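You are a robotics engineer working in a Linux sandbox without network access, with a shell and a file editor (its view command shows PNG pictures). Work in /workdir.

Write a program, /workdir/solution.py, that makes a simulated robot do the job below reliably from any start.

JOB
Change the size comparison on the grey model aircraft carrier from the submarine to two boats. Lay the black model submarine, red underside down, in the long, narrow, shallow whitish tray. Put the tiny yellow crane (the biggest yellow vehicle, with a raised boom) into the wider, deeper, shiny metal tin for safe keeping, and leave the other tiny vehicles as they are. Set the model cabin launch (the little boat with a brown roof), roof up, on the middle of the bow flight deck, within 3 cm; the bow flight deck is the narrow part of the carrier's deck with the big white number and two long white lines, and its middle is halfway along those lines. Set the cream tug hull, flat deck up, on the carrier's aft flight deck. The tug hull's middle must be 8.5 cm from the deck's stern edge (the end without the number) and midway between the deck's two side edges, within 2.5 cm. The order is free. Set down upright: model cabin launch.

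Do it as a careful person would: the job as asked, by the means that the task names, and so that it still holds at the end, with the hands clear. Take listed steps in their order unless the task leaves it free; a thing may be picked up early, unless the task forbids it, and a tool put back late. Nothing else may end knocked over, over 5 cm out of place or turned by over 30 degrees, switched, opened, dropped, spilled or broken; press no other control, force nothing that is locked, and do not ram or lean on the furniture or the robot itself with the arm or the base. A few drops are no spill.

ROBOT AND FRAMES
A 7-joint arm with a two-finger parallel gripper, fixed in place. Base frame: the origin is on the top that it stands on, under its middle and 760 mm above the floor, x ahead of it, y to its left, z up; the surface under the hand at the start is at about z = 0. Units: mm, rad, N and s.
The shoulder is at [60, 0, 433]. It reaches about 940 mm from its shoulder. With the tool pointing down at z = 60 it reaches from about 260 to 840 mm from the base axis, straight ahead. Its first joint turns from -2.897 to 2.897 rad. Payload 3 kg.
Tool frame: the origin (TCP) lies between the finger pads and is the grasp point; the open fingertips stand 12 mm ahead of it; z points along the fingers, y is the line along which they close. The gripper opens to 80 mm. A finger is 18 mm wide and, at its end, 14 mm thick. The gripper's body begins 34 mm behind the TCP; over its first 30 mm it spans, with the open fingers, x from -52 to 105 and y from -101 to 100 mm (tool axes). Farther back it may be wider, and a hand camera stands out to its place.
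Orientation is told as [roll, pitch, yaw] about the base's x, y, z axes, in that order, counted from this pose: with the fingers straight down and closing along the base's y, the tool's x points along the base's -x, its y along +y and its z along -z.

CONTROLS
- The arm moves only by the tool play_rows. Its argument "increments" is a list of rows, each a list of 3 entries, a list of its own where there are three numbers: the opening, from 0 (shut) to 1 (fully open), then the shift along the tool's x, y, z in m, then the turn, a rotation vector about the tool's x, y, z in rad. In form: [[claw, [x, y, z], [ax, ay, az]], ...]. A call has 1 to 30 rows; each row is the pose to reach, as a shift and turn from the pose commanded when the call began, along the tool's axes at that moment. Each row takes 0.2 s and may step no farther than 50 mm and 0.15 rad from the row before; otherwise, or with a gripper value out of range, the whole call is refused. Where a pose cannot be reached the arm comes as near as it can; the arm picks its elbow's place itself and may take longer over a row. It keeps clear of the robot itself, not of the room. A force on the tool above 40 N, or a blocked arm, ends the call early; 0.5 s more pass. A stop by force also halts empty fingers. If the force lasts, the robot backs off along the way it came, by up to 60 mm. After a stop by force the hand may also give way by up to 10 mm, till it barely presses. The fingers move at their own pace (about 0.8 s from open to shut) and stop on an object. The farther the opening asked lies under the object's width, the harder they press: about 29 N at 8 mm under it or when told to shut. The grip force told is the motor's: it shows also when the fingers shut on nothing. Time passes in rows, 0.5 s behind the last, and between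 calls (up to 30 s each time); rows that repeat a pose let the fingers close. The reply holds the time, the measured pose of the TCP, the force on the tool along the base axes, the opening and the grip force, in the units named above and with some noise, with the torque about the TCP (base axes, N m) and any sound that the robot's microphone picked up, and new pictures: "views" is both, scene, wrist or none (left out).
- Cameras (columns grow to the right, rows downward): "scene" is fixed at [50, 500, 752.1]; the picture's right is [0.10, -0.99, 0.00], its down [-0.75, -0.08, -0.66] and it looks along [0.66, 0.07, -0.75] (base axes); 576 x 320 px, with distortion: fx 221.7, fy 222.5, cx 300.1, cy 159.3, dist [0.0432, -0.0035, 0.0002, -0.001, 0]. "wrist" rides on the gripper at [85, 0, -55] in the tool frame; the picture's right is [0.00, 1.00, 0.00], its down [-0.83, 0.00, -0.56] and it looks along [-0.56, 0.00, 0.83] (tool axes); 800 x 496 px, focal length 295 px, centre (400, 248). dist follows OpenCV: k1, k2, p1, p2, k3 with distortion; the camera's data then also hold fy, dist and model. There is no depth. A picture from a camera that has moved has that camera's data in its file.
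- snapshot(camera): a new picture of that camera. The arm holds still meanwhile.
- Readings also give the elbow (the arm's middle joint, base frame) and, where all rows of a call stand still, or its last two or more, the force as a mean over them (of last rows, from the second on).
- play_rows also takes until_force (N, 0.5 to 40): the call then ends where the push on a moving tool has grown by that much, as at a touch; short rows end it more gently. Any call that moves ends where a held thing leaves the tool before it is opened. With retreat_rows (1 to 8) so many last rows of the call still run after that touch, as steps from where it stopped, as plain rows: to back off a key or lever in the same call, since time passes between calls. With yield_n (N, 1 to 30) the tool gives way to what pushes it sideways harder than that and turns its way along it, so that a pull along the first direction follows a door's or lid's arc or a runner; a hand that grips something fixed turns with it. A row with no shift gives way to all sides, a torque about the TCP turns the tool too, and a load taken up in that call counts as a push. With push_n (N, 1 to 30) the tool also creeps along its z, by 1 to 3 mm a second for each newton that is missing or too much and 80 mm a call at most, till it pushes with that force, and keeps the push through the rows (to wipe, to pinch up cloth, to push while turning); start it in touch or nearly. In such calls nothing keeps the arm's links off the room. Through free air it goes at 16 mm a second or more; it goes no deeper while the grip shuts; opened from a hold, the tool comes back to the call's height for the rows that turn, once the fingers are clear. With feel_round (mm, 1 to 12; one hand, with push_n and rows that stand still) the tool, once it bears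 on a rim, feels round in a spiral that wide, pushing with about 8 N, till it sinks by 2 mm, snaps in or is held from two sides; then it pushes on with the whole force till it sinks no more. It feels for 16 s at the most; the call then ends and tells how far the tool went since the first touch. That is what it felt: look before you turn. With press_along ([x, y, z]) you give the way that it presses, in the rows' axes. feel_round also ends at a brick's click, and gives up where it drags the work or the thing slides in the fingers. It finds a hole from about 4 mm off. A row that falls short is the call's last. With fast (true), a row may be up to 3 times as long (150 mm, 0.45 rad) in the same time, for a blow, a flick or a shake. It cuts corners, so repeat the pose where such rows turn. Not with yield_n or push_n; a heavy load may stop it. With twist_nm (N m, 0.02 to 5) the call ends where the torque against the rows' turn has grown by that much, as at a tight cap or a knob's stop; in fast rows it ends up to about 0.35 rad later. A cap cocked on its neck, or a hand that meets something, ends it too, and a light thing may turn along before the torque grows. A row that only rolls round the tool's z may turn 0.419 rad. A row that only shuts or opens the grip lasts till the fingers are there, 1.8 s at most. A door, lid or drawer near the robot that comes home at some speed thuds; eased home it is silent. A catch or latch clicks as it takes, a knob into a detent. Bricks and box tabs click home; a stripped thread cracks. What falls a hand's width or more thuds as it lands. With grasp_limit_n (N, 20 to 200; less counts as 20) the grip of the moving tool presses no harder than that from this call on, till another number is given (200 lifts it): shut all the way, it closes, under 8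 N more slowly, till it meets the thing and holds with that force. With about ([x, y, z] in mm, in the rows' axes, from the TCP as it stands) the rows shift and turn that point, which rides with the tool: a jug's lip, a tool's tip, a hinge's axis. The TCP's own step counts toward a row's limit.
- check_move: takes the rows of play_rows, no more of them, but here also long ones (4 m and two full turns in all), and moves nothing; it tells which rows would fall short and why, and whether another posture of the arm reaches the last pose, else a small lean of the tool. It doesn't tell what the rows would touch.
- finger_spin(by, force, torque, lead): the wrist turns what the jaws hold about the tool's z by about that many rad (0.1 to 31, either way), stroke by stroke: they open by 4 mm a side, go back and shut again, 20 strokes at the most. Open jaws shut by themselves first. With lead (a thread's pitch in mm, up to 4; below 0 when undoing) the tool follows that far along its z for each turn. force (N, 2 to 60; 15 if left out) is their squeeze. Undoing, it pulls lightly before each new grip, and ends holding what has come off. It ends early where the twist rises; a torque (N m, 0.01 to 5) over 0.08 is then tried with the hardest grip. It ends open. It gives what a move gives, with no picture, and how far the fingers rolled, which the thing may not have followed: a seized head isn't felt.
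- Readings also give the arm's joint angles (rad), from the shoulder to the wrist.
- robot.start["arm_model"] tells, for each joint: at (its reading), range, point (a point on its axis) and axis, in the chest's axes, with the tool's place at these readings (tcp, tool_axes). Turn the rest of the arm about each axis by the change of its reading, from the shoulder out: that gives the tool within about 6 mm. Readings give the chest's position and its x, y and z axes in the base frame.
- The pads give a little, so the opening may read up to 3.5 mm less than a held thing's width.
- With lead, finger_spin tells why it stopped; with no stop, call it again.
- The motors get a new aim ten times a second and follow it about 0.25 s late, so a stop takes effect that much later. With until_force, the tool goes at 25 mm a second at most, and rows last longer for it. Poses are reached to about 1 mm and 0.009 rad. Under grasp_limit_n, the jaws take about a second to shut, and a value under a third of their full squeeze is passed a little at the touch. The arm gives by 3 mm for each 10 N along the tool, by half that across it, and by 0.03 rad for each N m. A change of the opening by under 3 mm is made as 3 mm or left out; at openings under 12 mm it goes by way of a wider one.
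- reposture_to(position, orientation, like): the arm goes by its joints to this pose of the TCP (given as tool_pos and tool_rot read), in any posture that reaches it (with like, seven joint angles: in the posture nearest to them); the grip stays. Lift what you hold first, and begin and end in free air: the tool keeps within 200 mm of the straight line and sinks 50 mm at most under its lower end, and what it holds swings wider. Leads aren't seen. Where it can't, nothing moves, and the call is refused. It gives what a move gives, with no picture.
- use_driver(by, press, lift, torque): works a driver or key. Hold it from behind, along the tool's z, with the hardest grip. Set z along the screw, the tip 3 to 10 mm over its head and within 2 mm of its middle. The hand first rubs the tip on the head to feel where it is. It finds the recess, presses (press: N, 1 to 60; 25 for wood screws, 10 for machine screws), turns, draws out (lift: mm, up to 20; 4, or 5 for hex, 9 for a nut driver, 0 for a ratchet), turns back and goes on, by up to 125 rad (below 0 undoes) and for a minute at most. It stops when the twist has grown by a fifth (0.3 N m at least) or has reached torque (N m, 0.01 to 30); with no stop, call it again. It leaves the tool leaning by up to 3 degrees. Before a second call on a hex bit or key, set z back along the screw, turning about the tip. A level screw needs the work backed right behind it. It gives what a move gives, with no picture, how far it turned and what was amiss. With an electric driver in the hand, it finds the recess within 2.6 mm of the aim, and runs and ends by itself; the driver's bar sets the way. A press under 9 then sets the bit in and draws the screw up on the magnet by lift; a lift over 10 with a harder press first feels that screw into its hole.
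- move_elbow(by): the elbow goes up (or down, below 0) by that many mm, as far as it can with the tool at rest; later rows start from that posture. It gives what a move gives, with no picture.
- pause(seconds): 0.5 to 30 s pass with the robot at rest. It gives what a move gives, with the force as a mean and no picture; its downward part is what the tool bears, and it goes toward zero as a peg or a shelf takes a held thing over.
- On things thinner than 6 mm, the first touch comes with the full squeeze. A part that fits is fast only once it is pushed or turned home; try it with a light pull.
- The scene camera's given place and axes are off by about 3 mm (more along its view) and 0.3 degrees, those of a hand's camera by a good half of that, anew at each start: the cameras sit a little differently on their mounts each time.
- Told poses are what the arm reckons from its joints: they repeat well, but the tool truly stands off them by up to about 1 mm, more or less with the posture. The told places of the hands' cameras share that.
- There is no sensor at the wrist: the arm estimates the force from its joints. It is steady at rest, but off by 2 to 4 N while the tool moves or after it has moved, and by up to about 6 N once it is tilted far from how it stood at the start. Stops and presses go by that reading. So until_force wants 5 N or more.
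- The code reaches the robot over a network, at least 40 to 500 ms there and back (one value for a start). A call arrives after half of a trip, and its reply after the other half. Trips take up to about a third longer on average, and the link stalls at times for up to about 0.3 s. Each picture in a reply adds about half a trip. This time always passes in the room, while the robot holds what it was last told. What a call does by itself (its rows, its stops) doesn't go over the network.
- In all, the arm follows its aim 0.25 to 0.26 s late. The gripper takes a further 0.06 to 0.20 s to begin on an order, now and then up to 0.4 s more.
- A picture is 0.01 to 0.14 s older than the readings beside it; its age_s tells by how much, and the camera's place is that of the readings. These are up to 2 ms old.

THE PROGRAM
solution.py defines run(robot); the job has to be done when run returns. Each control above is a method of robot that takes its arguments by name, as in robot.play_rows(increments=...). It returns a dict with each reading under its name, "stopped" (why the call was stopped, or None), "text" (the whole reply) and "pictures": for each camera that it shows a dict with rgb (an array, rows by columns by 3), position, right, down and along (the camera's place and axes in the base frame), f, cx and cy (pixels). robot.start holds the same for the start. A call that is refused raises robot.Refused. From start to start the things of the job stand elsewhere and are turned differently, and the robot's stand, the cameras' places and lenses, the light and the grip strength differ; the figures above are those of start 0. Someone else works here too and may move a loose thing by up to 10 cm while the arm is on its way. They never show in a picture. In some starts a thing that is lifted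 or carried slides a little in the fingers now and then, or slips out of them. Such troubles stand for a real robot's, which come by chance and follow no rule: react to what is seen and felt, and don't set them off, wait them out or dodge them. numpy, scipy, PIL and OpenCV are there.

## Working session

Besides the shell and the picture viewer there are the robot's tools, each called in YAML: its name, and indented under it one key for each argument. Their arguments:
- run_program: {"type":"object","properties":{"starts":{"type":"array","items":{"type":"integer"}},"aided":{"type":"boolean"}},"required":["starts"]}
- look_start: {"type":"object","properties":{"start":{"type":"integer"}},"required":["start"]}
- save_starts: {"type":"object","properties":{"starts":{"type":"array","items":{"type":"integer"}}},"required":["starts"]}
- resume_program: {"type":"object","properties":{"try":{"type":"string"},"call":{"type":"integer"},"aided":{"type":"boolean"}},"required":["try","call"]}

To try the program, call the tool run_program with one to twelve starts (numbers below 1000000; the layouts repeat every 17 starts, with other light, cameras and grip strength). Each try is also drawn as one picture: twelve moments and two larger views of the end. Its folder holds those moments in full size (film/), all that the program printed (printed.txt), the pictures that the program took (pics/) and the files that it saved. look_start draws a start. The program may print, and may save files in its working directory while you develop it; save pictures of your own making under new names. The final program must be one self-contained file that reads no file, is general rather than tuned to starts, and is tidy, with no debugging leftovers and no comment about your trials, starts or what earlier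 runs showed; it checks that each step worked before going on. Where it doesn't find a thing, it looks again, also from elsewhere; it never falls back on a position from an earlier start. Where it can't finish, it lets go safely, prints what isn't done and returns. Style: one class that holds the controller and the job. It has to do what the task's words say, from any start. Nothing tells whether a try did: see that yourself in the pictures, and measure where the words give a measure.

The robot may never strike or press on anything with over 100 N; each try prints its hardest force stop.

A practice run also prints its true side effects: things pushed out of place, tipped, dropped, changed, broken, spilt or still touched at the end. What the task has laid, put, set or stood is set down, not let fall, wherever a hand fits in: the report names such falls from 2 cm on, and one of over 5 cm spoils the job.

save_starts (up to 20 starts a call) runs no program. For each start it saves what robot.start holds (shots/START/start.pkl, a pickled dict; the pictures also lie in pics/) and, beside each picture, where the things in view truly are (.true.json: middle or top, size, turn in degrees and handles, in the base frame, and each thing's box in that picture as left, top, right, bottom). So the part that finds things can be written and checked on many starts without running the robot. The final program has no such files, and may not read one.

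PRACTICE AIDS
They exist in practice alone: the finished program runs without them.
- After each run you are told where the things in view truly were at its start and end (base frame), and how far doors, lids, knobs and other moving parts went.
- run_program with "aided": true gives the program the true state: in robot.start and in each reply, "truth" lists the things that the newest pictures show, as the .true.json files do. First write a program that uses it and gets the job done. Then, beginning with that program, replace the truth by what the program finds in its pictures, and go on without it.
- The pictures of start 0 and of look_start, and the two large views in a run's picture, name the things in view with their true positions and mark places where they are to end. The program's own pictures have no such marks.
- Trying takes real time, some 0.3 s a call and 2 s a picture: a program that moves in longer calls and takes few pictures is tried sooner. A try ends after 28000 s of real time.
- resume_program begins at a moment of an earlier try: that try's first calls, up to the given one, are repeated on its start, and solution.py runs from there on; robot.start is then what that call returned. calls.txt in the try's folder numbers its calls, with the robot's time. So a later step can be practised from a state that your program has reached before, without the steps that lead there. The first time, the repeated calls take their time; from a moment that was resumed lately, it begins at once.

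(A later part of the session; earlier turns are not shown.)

run_program:
  starts: [0,1,2,3,5,8,14,15]
  aided: true

```text
start 0: the program ran to its end; ended at 154 s after 101 calls; force stops 0; side effects: none; picture: runs/006_start0/film.png
truly, at the start (base frame, mm): model submarine middle [619.0, 215.0, 99.0], turned -87.0 degrees; weighing tray top [324.0, 156.0, 1.0], turned -86.0 degrees; tiny crash crane middle [623.0, 388.0, 92.0], turned -90.0 degrees; offcut tin middle [394.0, 483.0, 14.0], turned -64.0 degrees; model cabin launch middle [249.0, 443.0, 16.0], turned -90.0 degrees; bow flight deck top [652.0, 580.0, 82.0], turned -90.0 degrees; tug hull middle [362.0, 682.0, 10.0], turned -85.0 degrees; aft flight deck top [638.0, 215.0, 82.0], turned -90.0 degrees; dial middle [520.0, -210.0, 48.0], turned to 0.0 degrees (shut 0.0, open 355.0); booklet cover middle [464.0, 130.0, 3.0], turned to -0.0 degrees (shut 0.0, open 180.0); instruction booklet middle [464.0, 130.0, 1.0], turned -91.0 degrees; plain light sprue rod middle [529.0, 141.0, 4.0], turned -90.0 degrees; kitchen timer middle [520.0, -210.0, 17.0], turned -90.0 degrees; light runner with three pins middle [518.0, 155.0, 5.0], turned -90.0 degrees; stubby thick light offcut middle [490.0, 162.0, 5.0], turned -90.0 degrees; thin dark sprue rod middle [497.0, 164.0, 4.0], turned -87.0 degrees
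truly, at the end (base frame, mm): model submarine middle [322.0, 156.0, 21.0], turned 94.0 degrees; weighing tray top [324.0, 156.0, 1.0], turned -86.0 degrees; tiny crash crane middle [393.0, 483.0, 14.0], turned -44.0 degrees; offcut tin middle [394.0, 483.0, 14.0], turned -64.0 degrees; model cabin launch middle [653.0, 578.0, 98.0], turned 90.0 degrees; bow flight deck top [652.0, 580.0, 82.0], turned -90.0 degrees; tug hull middle [637.0, 214.0, 92.0], turned -90.0 degrees; aft flight deck top [638.0, 215.0, 82.0], turned -90.0 degrees; tiny folded-wing radar plane middle [505.0, 403.0, 12.0], turned -90.0 degrees; sprue stub middle [501.0, 324.0, 2.0], turned -90.0 degrees; tiny tow tractor middle [507.0, 355.0, 4.0], turned -90.0 degrees; sprue stub middle [508.0, 365.0, 2.0], turned -90.0 degrees; tiny narrow delta jet middle [497.0, 436.0, 9.0], turned -90.0 degrees; sprue stub middle [514.0, 327.0, 2.0], turned -90.0 degrees; sprue corner middle [497.0, 263.0, 2.0], turned -90.0 degrees; tiny jet middle [190.0, 222.0, 4.0], turned -90.0 degrees
truly, parts that move: dial turns from 0 (shut) to 355 (open) degrees: 0 at the start, 0 to 0 on the way, 0 at the end; booklet cover turns from 0 (shut) to 180 (open) degrees: -0 at the start, -0 to -0 on the way, -0 at the end; kitchen scale tare button slides from 0 (shut) to 2 (open) mm: -0 at the start, -0 to -0 on the way, -0 at the end; turntable platter turns from 0 (shut) to 360 (open) degrees: -0 at the start, -0 to -0 on the way, -0 at the end
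 
 
 
 
 
 
 
 
 
 
 
 
 
 
 
 
 
 
 
 
 
 
 
 
 
 
 
 
 
 
 
 
 
 
 
 
 
 
 
 
 
 
 
 
 
 
 
 
 
 
 
 
 
 
 
 
 
 
 
 
 
 
 
 
 
 
 
 
 
 
 
 
 
 
 
 
 
 
 
 
 
 
 
 
 
 
 
 
 
 
 
 
 
 
 
 
 
 
 
 
 
 
 
 
 
 
 
 
 
 
 
 
 
 
 
 
 
 
 
 
 
 
 
 
 
 
 
 
 
 
 
 
 
 
 
 
 
 
 
 
 
 
 
 
 
 
 
 
 
 
 
 
 
 
 
 
 
 
 
 
 
 
 
 
 
 
 
 
 
 
 
 
 
 
 
 
 
 
 
 
 
 
 
 
 
 
 
 
 
 
 
 
 
 
 
 
 
 
 
 
 
 
 
 
 
 
 
 
 
 
 
 
 
 
 
 
 
 
 
 
 
 
 
 
 
 
 
 
 
 
 
 
 
 
 
 
 
 
 
 
 
 
 
 
 
 
 
 
 
 
 
 
 
 
 
 
 
 
 
 
 
 
 
 
 
 
 
 
 
 
 
 
 
 
 
 
 
 
 
 
 
 
 
 
 
 
 
 
 
 
 
 
 
 
 
 
 
 
 
 
 
 
 
 
 
 
 
 
 
 
 
 
 
 
 
 
 
 
 
 
 
 
 
 
 
 
 
 
 
 
 
 
 
 
 
 
 
 
 
 
 
 
 
 
 
 
 
 
 
 
 
 
 
 
 
 
 
 
 
 
 
 
 
 
 
 
 
 
 
 
 
 
 
 
 
 
 
 
 
 
 
 
 
 
 
 
 
 
 
 
 
 
 
 
 
 
 
 
 
 
 
 
 
 
 
 
 
 
 
 
 
 
 
 
 
 
 
 
 
 
 
 
 
 
 
 
 
 
 
 
 
 
 
 
 
 
 
 
 
 
 
 
 
 
 
 
 
 
 
 
 
 
 
 
 
 
 
 
 
 
 
 
 
 
 
 
 
 
 
 
 
 
 
 
 
 
 
 
 
 
 
 
 
 
 
 
 
 
 
 
 
 
 
 
 
 
 
 
 
 
 
 
 
 
 
 
 
 
 
 
 
 
 
 
 
 
 
 
 
 
 
 
 
 
 
 
 
 
 
 
 
 
 
 
 
 
 
 
 
 
 
 
 
 
 
 
 
 
 
 
 
 
 
 
 
 
 
 
 
 
 
 
 
 
 
 
 
 
 
 
 
 
 
 
 
 
 
 
 
 
 
 
 
 
 
 
 
 
 
 
 
 
 
 
 
 
 
 
 
 
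 
 
 
 
 
 
 
 
 
 
 
 
 
 
 
 
 
 
 
 
 
 
 
 
 
 
 
 
 
 
 
 
 
 
 
 
 
 
 
 
 
 
 
 
 
 
 
 
 
 
 
 
 
 
 
 
 
 
 
 
 
 
 
 
 
 
 
 
 
 
 
 
 
 
 
 
 
 
 
 
 
 
 
 
 
 
 
 
 
 
 
 
 
 
 
 
 
 
 
 
 
 
 
 
 
 
 
 
 
 
 
 
 
 
 
 
 
 
 
 
 
 
 
 
 
 
 
 
 
 
 
 
 
 
 
 
 
 
 
 
 
 
 
 
 
 
 
 
 
 
 
 
 
 
 
 
 
 
 
 
 
 
 
 
 
 
 
 
 
 
 
 
 
 
 
 
 
 
 
 
 
 
 
 
 
 
 
 
 
 
 
 
 
 
 
 
 
 
 
 
 
 
 
 
 
 
 
 
 
 
 
 
 
 
 
 
 
 
 
 
 
 
 
 
 
 
 
 
 
 
 
 
 
 
 
 
 
 
 
 
 
 
 
 
 
 
 
 
 
 
 
 
 
 
 
 
 
 
 
 
 
 
 
 
 
 
 
 
 
 
 
 
 
 
 
 
 
 
 
 
 
 
 
 
 
 
 
 
 
 
 
 
 
 
 
 
 
 
 
 
 
 
 
 
 
 
 
 
 
 
 
 
 
 
 
 
 
 
 
 
 
 
 
 
 
 
 
 
 
 
 
 
 
 
 
 
 
 
 
 
 
 
 
 
 
 
 
 
 
 
 
 
 
 
 
 
 
 
 
 
 
 
 
 
 
 
 
 
 
 
 
 
 
 
 
 
 
 
 
 
 
 
 
 
 
 
 
 
 
 
 
 
 
 
 
 
 
 
 
 
 
 
 
 
 
 
 
 
 
 
 
 
 
 
 
 
 
 
 
 
 
 
 
 
 
 
 
 
 
 
 
 
 
 
 
 
 
 
 
 
 
 
 
 
 
 
 
 
 
 
 
 
 
 
 
 
 
 
 
 
 
 
 
 
 
 
 
 
 
 
 
 
 
 
 
 
 
 
 
 
 
 
 
 
 
 
 
 
 
 
 
 
 
 
 
 
 
 
 
 
 
 
 
 
 
 
 
 
 
 
 
 
 
 
 
 
 
 
 
 
 
 
 
 
 
 
 
 
 
 
 
 
 
 
 
 
 
 
 
 
 
 
 
 
 
 
 
 
 
 
 
 
 
 
 
 
 
 
 
 
 
 
 
 
 
 
 
 
 
 
 
 
 
 
 
 
 
 
 
 
 
 
 
 
 
 
 
 
 
 
 
 
 
 
 
 
 
 
 
 
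 
 
 
 
 
 
 
 
 
 
 
 
 
 
 
 
 
 
 
 
 
 
 
 
 
 
 
 
 
 
 
 
 
 
 
 
 
 
 
 
 
 
 
 
 
 
 
 
 
.

start 1: the program ran to its end; ended at 175 s after 103 calls; force stops 0; side effects: none; picture: runs/006_start1/film.png
truly, at the start (base frame, mm): model submarine middle [619.0, 165.0, 99.0], turned -87.0 degrees; weighing tray top [320.0, 162.0, 1.0], turned 87.0 degrees; tiny crash crane middle [623.0, 338.0, 92.0], turned -90.0 degrees; offcut tin middle [389.0, 455.0, 14.0], turned -88.0 degrees; model cabin launch middle [238.0, 159.0, 16.0], turned -90.0 degrees; bow flight deck top [652.0, 530.0, 82.0], turned -90.0 degrees; tug hull middle [355.0, 587.0, 10.0], turned -85.0 degrees; aft flight deck top [638.0, 165.0, 82.0], turned -90.0 degrees; booklet cover middle [464.0, 80.0, 3.0], turned to -0.0 degrees (shut 0.0, open 180.0); instruction booklet middle [464.0, 80.0, 1.0], turned -91.0 degrees; plain light sprue rod middle [529.0, 91.0, 4.0], turned -90.0 degrees; light runner with three pins middle [518.0, 105.0, 5.0], turned -90.0 degrees; stubby thick light offcut middle [490.0, 112.0, 5.0], turned -90.0 degrees; thin dark sprue rod middle [497.0, 114.0, 4.0], turned -87.0 degrees; dial middle [520.0, -260.0, 48.0], turned to 0.0 degrees (shut 0.0, open 355.0); long light runner with a short branch middle [508.0, 130.0, 5.0], turned -90.0 degrees
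truly, at the end (base frame, mm): model submarine middle [320.0, 162.0, 21.0], turned -93.0 degrees; weighing tray top [319.0, 162.0, 1.0], turned 87.0 degrees; tiny crash crane middle [389.0, 456.0, 14.0], turned -68.0 degrees; offcut tin middle [389.0, 455.0, 14.0], turned -88.0 degrees; model cabin launch middle [652.0, 529.0, 98.0], turned 91.0 degrees; bow flight deck top [652.0, 530.0, 82.0], turned -90.0 degrees; tug hull middle [637.0, 164.0, 92.0], turned -90.0 degrees; aft flight deck top [638.0, 165.0, 82.0], turned -90.0 degrees; tiny folded-wing radar plane middle [505.0, 353.0, 12.0], turned -90.0 degrees; tiny narrow delta jet middle [497.0, 386.0, 9.0], turned -90.0 degrees; weighing tray middle [319.0, 162.0, 7.0], turned 87.0 degrees; tiny tow tractor middle [507.0, 305.0, 4.0], turned -90.0 degrees; sprue stub middle [508.0, 315.0, 2.0], turned -90.0 degrees; sprue stub middle [501.0, 274.0, 2.0], turned -90.0 degrees; tiny short-winged fighter middle [498.0, 424.0, 8.0], turned -90.0 degrees; aircraft sprue middle [524.0, 406.0, 18.0], turned -90.0 degrees
truly, parts that move: booklet cover turns from 0 (shut) to 180 (open) degrees: -0 at the start, -0 to -0 on the way, -0 at the end; dial turns from 0 (shut) to 355 (open) degrees: 0 at the start, 0 to 0 on the way, 0 at the end; turntable platter turns from 0 (shut) to 360 (open) degrees: -0 at the start, -0 to -0 on the way, -0 at the end; kitchen scale tare button slides from 0 (shut) to 2 (open) mm: -0 at the start, -0 to -0 on the way, -0 at the end
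 
 
 
 
 
 
 
 
 
 
 
 
 
 
 
 
 
 
 
 
 
 
 
 
 
 
 
 
 
 
 
 
 
 
 
 
 
 
 
 
 
 
 
 
 
 
 
 
 
 
 
 
 
 
 
 
 
 
 
 
 
 
 
 
 
 
 
 
 
 
 
 
 
 
 
 
 
 
 
 
 
 
 
 
 
 
 
 
 
 
 
 
 
 
 
 
 
 
 
 
 
 
 
 
 
 
 
 
 
 
 
 
 
 
 
 
 
 
 
 
 
 
 
 
 
 
 
 
 
 
 
 
 
 
 
 
 
 
 
 
 
 
 
 
 
 
 
 
 
 
 
 
 
 
 
 
 
 
 
 
 
 
 
 
 
 
 
 
 
 
 
 
 
 
 
 
 
 
 
 
 
 
 
 
 
 
 
 
 
 
 
 
 
 
 
 
 
 
 
 
 
 
 
 
 
 
 
 
 
 
 
 
 
 
 
 
 
 
 
 
 
 
 
 
 
 
 
 
 
 
 
 
 
 
 
 
 
 
 
 
 
 
 
 
 
 
 
 
 
 
 
 
 
 
 
 
 
 
 
 
 
 
 
 
 
 
 
 
 
 
 
 
 
 
 
 
 
 
 
 
 
 
 
 
 
 
 
 
 
 
 
 
 
 
 
 
 
 
 
 
 
 
 
 
 
 
 
 
 
 
 
 
 
 
 
 
 
 
 
 
 
 
 
 
 
 
 
 
 
 
 
 
 
 
 
 
 
 
 
 
 
 
 
 
 
 
 
 
 
 
 
 
 
 
 
 
 
 
 
 
 
 
 
 
 
 
 
 
 
 
 
 
 
 
 
 
 
 
 
 
 
 
 
 
 
 
 
 
 
 
 
 
 
 
 
 
 
 
 
 
 
 
 
 
 
 
 
 
 
 
 
 
 
 
 
 
 
 
 
 
 
 
 
 
 
 
 
 
 
 
 
 
 
 
 
 
 
 
 
 
 
 
 
 
 
 
 
 
 
 
 
 
 
 
 
 
 
 
 
 
 
 
 
 
 
 
 
 
 
 
 
 
 
 
 
 
 
 
 
 
 
 
 
 
 
 
 
 
 
 
 
 
 
 
 
 
 
 
 
 
 
 
 
 
 
 
 
 
 
 
 
 
 
 
 
 
 
 
 
 
 
 
 
 
 
 
 
 
 
 
 
 
 
 
 
 
 
 
 
 
 
 
 
 
 
 
 
 
 
 
 
 
 
 
 
 
 
 
 
 
 
 
 
 
 
 
 
 
 
 
 
 
 
 
 
 
 
 
 
 
 
 
 
 
 
 
 
 
 
 
 
 
 
 
 
 
 
 
 
 
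 
 
 
 
 
 
 
 
 
 
 
 
 
 
 
 
 
 
 
 
 
 
 
 
 
 
 
 
 
 
 
 
 
 
 
 
 
 
 
 
 
 
 
 
 
 
 
 
 
 
 
 
 
 
 
 
 
 
 
 
 
 
 
 
 
 
 
 
 
 
 
 
 
 
 
 
 
 
 
 
 
 
 
 
 
 
 
 
 
 
 
 
 
 
 
 
 
 
 
 
 
 
 
 
 
 
 
 
 
 
 
 
 
 
 
 
 
 
 
 
 
 
 
 
 
 
 
 
 
 
 
 
 
 
 
 
 
 
 
 
 
 
 
 
 
 
 
 
 
 
 
 
 
 
 
 
 
 
 
 
 
 
 
 
 
 
 
 
 
 
 
 
 
 
 
 
 
 
 
 
 
 
 
 
 
 
 
 
 
 
 
 
 
 
 
 
 
 
 
 
 
 
 
 
 
 
 
 
 
 
 
 
 
 
 
 
 
 
 
 
 
 
 
 
 
 
 
 
 
 
 
 
 
 
 
 
 
 
 
 
 
 
 
 
 
 
 
 
 
 
 
 
 
 
 
 
 
 
 
 
 
 
 
 
 
 
 
 
 
 
 
 
 
 
 
 
 
 
 
 
 
 
 
 
 
 
 
 
 
 
 
 
 
 
 
 
 
 
 
 
 
 
 
 
 
 
 
 
 
 
 
 
 
 
 
 
 
 
 
 
 
 
 
 
 
 
 
 
 
 
 
 
 
 
 
 
 
 
 
 
 
 
 
 
 
 
 
 
 
 
 
 
 
 
 
 
 
 
 
 
 
 
 
 
 
 
 
 
 
 
 
 
 
 
 
 
 
 
 
 
 
 
 
 
 
 
 
 
 
 
 
 
 
 
 
 
 
 
 
 
 
 
 
 
 
 
 
 
 
 
 
 
 
 
 
 
 
 
 
 
 
 
 
 
 
 
 
 
 
 
 
 
 
 
 
 
 
 
 
 
 
 
 
 
 
 
 
 
 
 
 
 
 
 
 
 
 
 
 
 
 
 
 
 
 
 
 
 
 
 
 
 
 
 
 
 
 
 
 
 
 
 
 
 
 
 
 
 
 
 
 
 
 
 
 
 
 
 
 
 
 
 
 
 
 
 
 
 
 
 
 
 
 
 
 
 
 
 
 
 
 
 
 
 
 
 
 
 
 
 
 
 
 
 
 
 
 
 
 
 
 
 
 
 
 
 
 
 
 
 
 
 
 
 
 
 
 
 
 
 
 
 
 
 
 
 
 
 
 
 
 
 
 
 
 
 
 
 
 
 
 
 
 
 
 
 
 
 
 
 
 
 
 
 
 
 
 
 
 
 
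 
 
 
 
 
 
 
 
 
 
 
 
 
 
 
 
 
 
 
 
 
 
 
 
 
 
 
 
 
 
 
 
 
 
 
 
 
 
 
 
 
 
 
 
 
 
 
 
 
.

start 2: the program ran to its end; ended at 147 s after 100 calls; force stops 0; side effects: none; picture: runs/006_start2/film.png
truly, at the start (base frame, mm): model submarine middle [619.0, 265.0, 99.0], turned -87.0 degrees; weighing tray top [290.0, 229.0, 1.0], turned 105.0 degrees; tiny crash crane middle [623.0, 438.0, 92.0], turned -90.0 degrees; offcut tin middle [350.0, 530.0, 14.0], turned 0.0 degrees; model cabin launch middle [418.0, 354.0, 16.0], turned -90.0 degrees; bow flight deck top [652.0, 630.0, 82.0], turned -90.0 degrees; tug hull middle [372.0, 746.0, 10.0], turned -85.0 degrees; aft flight deck top [638.0, 265.0, 82.0], turned -90.0 degrees; weighing tray middle [290.0, 229.0, 7.0], turned 105.0 degrees; spare runner middle [190.0, 270.0, 2.0], turned -90.0 degrees; sprue corner middle [497.0, 312.0, 2.0], turned -90.0 degrees; thin dark sprue rod middle [492.0, 235.0, 4.0], turned -90.0 degrees; long light runner with a long branch middle [497.0, 236.0, 5.0], turned -90.0 degrees; stubby thick light offcut middle [490.0, 212.0, 5.0], turned -90.0 degrees; booklet cover middle [464.0, 180.0, 3.0], turned to -0.0 degrees (shut 0.0, open 180.0); instruction booklet middle [464.0, 180.0, 1.0], turned -91.0 degrees
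truly, at the end (base frame, mm): model submarine middle [290.0, 230.0, 21.0], turned -75.0 degrees; weighing tray top [290.0, 229.0, 1.0], turned 105.0 degrees; tiny crash crane middle [349.0, 529.0, 14.0], turned -5.0 degrees; offcut tin middle [350.0, 530.0, 14.0], turned 0.0 degrees; model cabin launch middle [652.0, 630.0, 98.0], turned 45.0 degrees; bow flight deck top [652.0, 630.0, 82.0], turned -90.0 degrees; tug hull middle [637.0, 264.0, 92.0], turned -90.0 degrees; aft flight deck top [638.0, 265.0, 82.0], turned -90.0 degrees; tiny jet middle [190.0, 272.0, 4.0], turned -90.0 degrees; spare runner middle [190.0, 270.0, 2.0], turned -90.0 degrees; weighing tray middle [290.0, 229.0, 7.0], turned 105.0 degrees; tiny folded-wing radar plane middle [505.0, 453.0, 12.0], turned -90.0 degrees; sprue stub middle [501.0, 374.0, 2.0], turned -90.0 degrees; tiny tow tractor middle [507.0, 405.0, 4.0], turned -90.0 degrees; tiny narrow delta jet middle [497.0, 486.0, 9.0], turned -90.0 degrees; sprue stub middle [508.0, 415.0, 2.0], turned -90.0 degrees
truly, parts that move: booklet cover turns from 0 (shut) to 180 (open) degrees: -0 at the start, -0 to -0 on the way, -0 at the end; dial turns from 0 (shut) to 355 (open) degrees: 0 at the start, 0 to 0 on the way, 0 at the end; turntable platter turns from 0 (shut) to 360 (open) degrees: -0 at the start, -0 to -0 on the way, -0 at the end; kitchen scale tare button slides from 0 (shut) to 2 (open) mm: -0 at the start, -0 to -0 on the way, -0 at the end; turntable switch slides from 0 (shut) to 10 (open) mm: 0 at the start, 0 to 0 on the way, 0 at the end
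 
 
 
 
 
 
 
 
 
 
 
 
 
 
 
 
 
 
 
 
 
 
 
 
 
 
 
 
 
 
 
 
 
 
 
 
 
 
 
 
 
 
 
 
 
 
 
 
 
 
 
 
 
 
 
 
 
 
 
 
 
 
 
 
 
 
 
 
 
 
 
 
 
 
 
 
 
 
 
 
 
 
 
 
 
 
 
 
 
 
 
 
 
 
 
 
 
 
 
 
 
 
 
 
 
 
 
 
 
 
 
 
 
 
 
 
 
 
 
 
 
 
 
 
 
 
 
 
 
 
 
 
 
 
 
 
 
 
 
 
 
 
 
 
 
 
 
 
 
 
 
 
 
 
 
 
 
 
 
 
 
 
 
 
 
 
 
 
 
 
 
 
 
 
 
 
 
 
 
 
 
 
 
 
 
 
 
 
 
 
 
 
 
 
 
 
 
 
 
 
 
 
 
 
 
 
 
 
 
 
 
 
 
 
 
 
 
 
 
 
 
 
 
 
 
 
 
 
 
 
 
 
 
 
 
 
 
 
 
 
 
 
 
 
 
 
 
 
 
 
 
 
 
 
 
 
 
 
 
 
 
 
 
 
 
 
 
 
 
 
 
 
 
 
 
 
 
 
 
 
 
 
 
 
 
 
 
 
 
 
 
 
 
 
 
 
 
 
 
 
 
 
 
 
 
 
 
 
 
 
 
 
 
 
 
 
 
 
 
 
 
 
 
 
 
 
 
 
 
 
 
 
 
 
 
 
 
 
 
 
 
 
 
 
 
 
 
 
 
 
 
 
 
 
 
 
 
 
 
 
 
 
 
 
 
 
 
 
 
 
 
 
 
 
 
 
 
 
 
 
 
 
 
 
 
 
 
 
 
 
 
 
 
 
 
 
 
 
 
 
 
 
 
 
 
 
 
 
 
 
 
 
 
 
 
 
 
 
 
 
 
 
 
 
 
 
 
 
 
 
 
 
 
 
 
 
 
 
 
 
 
 
 
 
 
 
 
 
 
 
 
 
 
 
 
 
 
 
 
 
 
 
 
 
 
 
 
 
 
 
 
 
 
 
 
 
 
 
 
 
 
 
 
 
 
 
 
 
 
 
 
 
 
 
 
 
 
 
 
 
 
 
 
 
 
 
 
 
 
 
 
 
 
 
 
 
 
 
 
 
 
 
 
 
 
 
 
 
 
 
 
 
 
 
 
 
 
 
 
 
 
 
 
 
 
 
 
 
 
 
 
 
 
 
 
 
 
 
 
 
 
 
 
 
 
 
 
 
 
 
 
 
 
 
 
 
 
 
 
 
 
 
 
 
 
 
 
 
 
 
 
 
 
 
 
 
 
 
 
 
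 
 
 
 
 
 
 
 
 
 
 
 
 
 
 
 
 
 
 
 
 
 
 
 
 
 
 
 
 
 
 
 
 
 
 
 
 
 
 
 
 
 
 
 
 
 
 
 
 
 
 
 
 
 
 
 
 
 
 
 
 
 
 
 
 
 
 
 
 
 
 
 
 
 
 
 
 
 
 
 
 
 
 
 
 
 
 
 
 
 
 
 
 
 
 
 
 
 
 
 
 
 
 
 
 
 
 
 
 
 
 
 
 
 
 
 
 
 
 
 
 
 
 
 
 
 
 
 
 
 
 
 
 
 
 
 
 
 
 
 
 
 
 
 
 
 
 
 
 
 
 
 
 
 
 
 
 
 
 
 
 
 
 
 
 
 
 
 
 
 
 
 
 
 
 
 
 
 
 
 
 
 
 
 
 
 
 
 
 
 
 
 
 
 
 
 
 
 
 
 
 
 
 
 
 
 
 
 
 
 
 
 
 
 
 
 
 
 
 
 
 
 
 
 
 
 
 
 
 
 
 
 
 
 
 
 
 
 
 
 
 
 
 
 
 
 
 
 
 
 
 
 
 
 
 
 
 
 
 
 
 
 
 
 
 
 
 
 
 
 
 
 
 
 
 
 
 
 
 
 
 
 
 
 
 
 
 
 
 
 
 
 
 
 
 
 
 
 
 
 
 
 
 
 
 
 
 
 
 
 
 
 
 
 
 
 
 
 
 
 
 
 
 
 
 
 
 
 
 
 
 
 
 
 
 
 
 
 
 
 
 
 
 
 
 
 
 
 
 
 
 
 
 
 
 
 
 
 
 
 
 
 
 
 
 
 
 
 
 
 
 
 
 
 
 
 
 
 
 
 
 
 
 
 
 
 
 
 
 
 
 
 
 
 
 
 
 
 
 
 
 
 
 
 
 
 
 
 
 
 
 
 
 
 
 
 
 
 
 
 
 
 
 
 
 
 
 
 
 
 
 
 
 
 
 
 
 
 
 
 
 
 
 
 
 
 
 
 
 
 
 
 
 
 
 
 
 
 
 
 
 
 
 
 
 
 
 
 
 
 
 
 
 
 
 
 
 
 
 
 
 
 
 
 
 
 
 
 
 
 
 
 
 
 
 
 
 
 
 
 
 
 
 
 
 
 
 
 
 
 
 
 
 
 
 
 
 
 
 
 
 
 
 
 
 
 
 
 
 
 
 
 
 
 
 
 
 
 
 
 
 
 
 
 
 
 
 
 
 
 
 
 
 
 
 
 
 
 
 
 
 
 
 
 
 
 
 
 
 
 
 
 
 
 
 
 
 
 
 
 
 
 
 
 
 
 
 
 
 
 
 
 
 
 
 
 
 
 
 
 
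 
 
 
 
 
 
 
 
 
 
 
 
 
 
 
 
 
 
 
 
 
 
 
 
 
 
 
 
 
 
 
 
 
 
 
 
 
 
 
 
 
 
 
 
 
 
 
 
 
.

start 3: the program ran to its end; ended at 145 s after 97 calls; force stops 0; side effects: none; picture: runs/006_start3/film.png
truly, at the start (base frame, mm): model submarine middle [619.0, 265.0, 99.0], turned -87.0 degrees; weighing tray top [347.0, 310.0, 1.0], turned 95.0 degrees; tiny crash crane middle [623.0, 438.0, 92.0], turned -90.0 degrees; offcut tin middle [303.0, 516.0, 14.0], turned -87.0 degrees; model cabin launch middle [206.0, 429.0, 16.0], turned -90.0 degrees; bow flight deck top [652.0, 630.0, 82.0], turned -90.0 degrees; tug hull middle [434.0, 683.0, 10.0], turned -85.0 degrees; aft flight deck top [638.0, 265.0, 82.0], turned -90.0 degrees; plain light sprue rod middle [529.0, 190.0, 4.0], turned -90.0 degrees; light runner with three pins middle [518.0, 205.0, 5.0], turned -90.0 degrees; booklet cover middle [464.0, 180.0, 3.0], turned to -0.0 degrees (shut 0.0, open 180.0); instruction booklet middle [464.0, 180.0, 1.0], turned -91.0 degrees; thin dark sprue rod middle [497.0, 214.0, 4.0], turned -87.0 degrees; stubby thick light offcut middle [490.0, 212.0, 5.0], turned -90.0 degrees; long light runner with a short branch middle [508.0, 230.0, 5.0], turned -90.0 degrees; thick dark runner with an end pin middle [531.0, 238.0, 5.0], turned -90.0 degrees
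truly, at the end (base frame, mm): model submarine middle [347.0, 310.0, 21.0], turned -85.0 degrees; weighing tray top [346.0, 310.0, 1.0], turned 95.0 degrees; tiny crash crane middle [304.0, 515.0, 14.0], turned 68.0 degrees; offcut tin middle [303.0, 516.0, 14.0], turned -87.0 degrees; model cabin launch middle [652.0, 629.0, 98.0], turned -45.0 degrees; bow flight deck top [652.0, 630.0, 82.0], turned -90.0 degrees; tug hull middle [636.0, 265.0, 92.0], turned -91.0 degrees; aft flight deck top [638.0, 265.0, 82.0], turned -90.0 degrees; weighing tray middle [346.0, 310.0, 7.0], turned 95.0 degrees; tiny jet middle [190.0, 272.0, 4.0], turned -90.0 degrees; spare runner middle [190.0, 270.0, 2.0], turned -90.0 degrees; tiny folded-wing radar plane middle [505.0, 453.0, 12.0], turned -90.0 degrees; tiny narrow delta jet middle [497.0, 486.0, 9.0], turned -90.0 degrees; tiny tow tractor middle [507.0, 405.0, 4.0], turned -90.0 degrees; sprue stub middle [508.0, 415.0, 2.0], turned -90.0 degrees; tiny short-winged fighter middle [498.0, 524.0, 8.0], turned -90.0 degrees
truly, parts that move: booklet cover turns from 0 (shut) to 180 (open) degrees: -0 at the start, -0 to -0 on the way, -0 at the end; dial turns from 0 (shut) to 355 (open) degrees: 0 at the start, 0 to 0 on the way, 0 at the end; turntable platter turns from 0 (shut) to 360 (open) degrees: -0 at the start, -0 to -0 on the way, -0 at the end; kitchen scale tare button slides from 0 (shut) to 2 (open) mm: -0 at the start, -0 to -0 on the way, -0 at the end
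 
 
 
 
 
 
 
 
 
 
 
 
 
 
 
 
 
 
 
 
 
 
 
 
 
 
 
 
 
 
 
 
 
 
 
 
 
 
 
 
 
 
 
 
 
 
 
 
 
 
 
 
 
 
 
 
 
 
 
 
 
 
 
 
 
 
 
 
 
 
 
 
 
 
 
 
 
 
 
 
 
 
 
 
 
 
 
 
 
 
 
 
 
 
 
 
 
 
 
 
 
 
 
 
 
 
 
 
 
 
 
 
 
 
 
 
 
 
 
 
 
 
 
 
 
 
 
 
 
 
 
 
 
 
 
 
 
 
 
 
 
 
 
 
 
 
 
 
 
 
 
 
 
 
 
 
 
 
 
 
 
 
 
 
 
 
 
 
 
 
 
 
 
 
 
 
 
 
 
 
 
 
 
 
 
 
 
 
 
 
 
 
 
 
 
 
 
 
 
 
 
 
 
 
 
 
 
 
 
 
 
 
 
 
 
 
 
 
 
 
 
 
 
 
 
 
 
 
 
 
 
 
 
 
 
 
 
 
 
 
 
 
 
 
 
 
 
 
 
 
 
 
 
 
 
 
 
 
 
 
 
 
 
 
 
 
 
 
 
 
 
 
 
 
 
 
 
 
 
 
 
 
 
 
 
 
 
 
 
 
 
 
 
 
 
 
 
 
 
 
 
 
 
 
 
 
 
 
 
 
 
 
 
 
 
 
 
 
 
 
 
 
 
 
 
 
 
 
 
 
 
 
 
 
 
 
 
 
 
 
 
 
 
 
 
 
 
 
 
 
 
 
 
 
 
 
 
 
 
 
 
 
 
 
 
 
 
 
 
 
 
 
 
 
 
 
 
 
 
 
 
 
 
 
 
 
 
 
 
 
 
 
 
 
 
 
 
 
 
 
 
 
 
 
 
 
 
 
 
 
 
 
 
 
 
 
 
 
 
 
 
 
 
 
 
 
 
 
 
 
 
 
 
 
 
 
 
 
 
 
 
 
 
 
 
 
 
 
 
 
 
 
 
 
 
 
 
 
 
 
 
 
 
 
 
 
 
 
 
 
 
 
 
 
 
 
 
 
 
 
 
 
 
 
 
 
 
 
 
 
 
 
 
 
 
 
 
 
 
 
 
 
 
 
 
 
 
 
 
 
 
 
 
 
 
 
 
 
 
 
 
 
 
 
 
 
 
 
 
 
 
 
 
 
 
 
 
 
 
 
 
 
 
 
 
 
 
 
 
 
 
 
 
 
 
 
 
 
 
 
 
 
 
 
 
 
 
 
 
 
 
 
 
 
 
 
 
 
 
 
 
 
 
 
 
 
 
 
 
 
 
 
 
 
 
 
 
 
 
 
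 
 
 
 
 
 
 
 
 
 
 
 
 
 
 
 
 
 
 
 
 
 
 
 
 
 
 
 
 
 
 
 
 
 
 
 
 
 
 
 
 
 
 
 
 
 
 
 
 
 
 
 
 
 
 
 
 
 
 
 
 
 
 
 
 
 
 
 
 
 
 
 
 
 
 
 
 
 
 
 
 
 
 
 
 
 
 
 
 
 
 
 
 
 
 
 
 
 
 
 
 
 
 
 
 
 
 
 
 
 
 
 
 
 
 
 
 
 
 
 
 
 
 
 
 
 
 
 
 
 
 
 
 
 
 
 
 
 
 
 
 
 
 
 
 
 
 
 
 
 
 
 
 
 
 
 
 
 
 
 
 
 
 
 
 
 
 
 
 
 
 
 
 
 
 
 
 
 
 
 
 
 
 
 
 
 
 
 
 
 
 
 
 
 
 
 
 
 
 
 
 
 
 
 
 
 
 
 
 
 
 
 
 
 
 
 
 
 
 
 
 
 
 
 
 
 
 
 
 
 
 
 
 
 
 
 
 
 
 
 
 
 
 
 
 
 
 
 
 
 
 
 
 
 
 
 
 
 
 
 
 
 
 
 
 
 
 
 
 
 
 
 
 
 
 
 
 
 
 
 
 
 
 
 
 
 
 
 
 
 
 
 
 
 
 
 
 
 
 
 
 
 
 
 
 
 
 
 
 
 
 
 
 
 
 
 
 
 
 
 
 
 
 
 
 
 
 
 
 
 
 
 
 
 
 
 
 
 
 
 
 
 
 
 
 
 
 
 
 
 
 
 
 
 
 
 
 
 
 
 
 
 
 
 
 
 
 
 
 
 
 
 
 
 
 
 
 
 
 
 
 
 
 
 
 
 
 
 
 
 
 
 
 
 
 
 
 
 
 
 
 
 
 
 
 
 
 
 
 
 
 
 
 
 
 
 
 
 
 
 
 
 
 
 
 
 
 
 
 
 
 
 
 
 
 
 
 
 
 
 
 
 
 
 
 
 
 
 
 
 
 
 
 
 
 
 
 
 
 
 
 
 
 
 
 
 
 
 
 
 
 
 
 
 
 
 
 
 
 
 
 
 
 
 
 
 
 
 
 
 
 
 
 
 
 
 
 
 
 
 
 
 
 
 
 
 
 
 
 
 
 
 
 
 
 
 
 
 
 
 
 
 
 
 
 
 
 
 
 
 
 
 
 
 
 
 
 
 
 
 
 
 
 
 
 
 
 
 
 
 
 
 
 
 
 
 
 
 
 
 
 
 
 
 
 
 
 
 
 
 
 
 
 
 
 
 
 
 
 
 
 
 
 
 
 
 
 
 
 
 
 
 
 
 
 
 
 
 
 
 
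 
 
 
 
 
 
 
 
 
 
 
 
 
 
 
 
 
 
 
 
 
 
 
 
 
 
 
 
 
 
 
 
 
 
 
 
 
 
 
 
 
 
 
 
 
 
 
 
 
.

start 5: the program ran to its end; ended at 147 s after 96 calls; force stops 0; side effects: none; picture: runs/006_start5/film.png
truly, at the start (base frame, mm): model submarine middle [590.0, -286.0, 99.0], turned -132.0 degrees; weighing tray top [310.0, -75.0, 1.0], turned 54.0 degrees; tiny crash crane middle [716.0, -166.0, 92.0], turned -135.0 degrees; offcut tin middle [537.0, 152.0, 14.0], turned -45.0 degrees; model cabin launch middle [363.0, -128.0, 16.0], turned -135.0 degrees; bow flight deck top [871.0, -51.0, 82.0], turned -135.0 degrees; tug hull middle [748.0, 218.0, 10.0], turned -130.0 degrees; aft flight deck top [603.0, -299.0, 82.0], turned -135.0 degrees; thin dark sprue rod middle [479.0, -217.0, 4.0], turned -135.0 degrees; sprue corner middle [537.0, -166.0, 2.0], turned -135.0 degrees; long light runner with a long branch middle [483.0, -219.0, 5.0], turned -135.0 degrees; short light pinned offcut middle [496.0, -212.0, 4.0], turned -135.0 degrees; stubby thick light offcut middle [461.0, -231.0, 5.0], turned -135.0 degrees; long light runner with a short branch middle [486.0, -232.0, 5.0], turned -135.0 degrees; thin dark sprue rod middle [467.0, -235.0, 4.0], turned -132.0 degrees; dark T-shaped runner middle [513.0, -223.0, 5.0], turned -135.0 degrees
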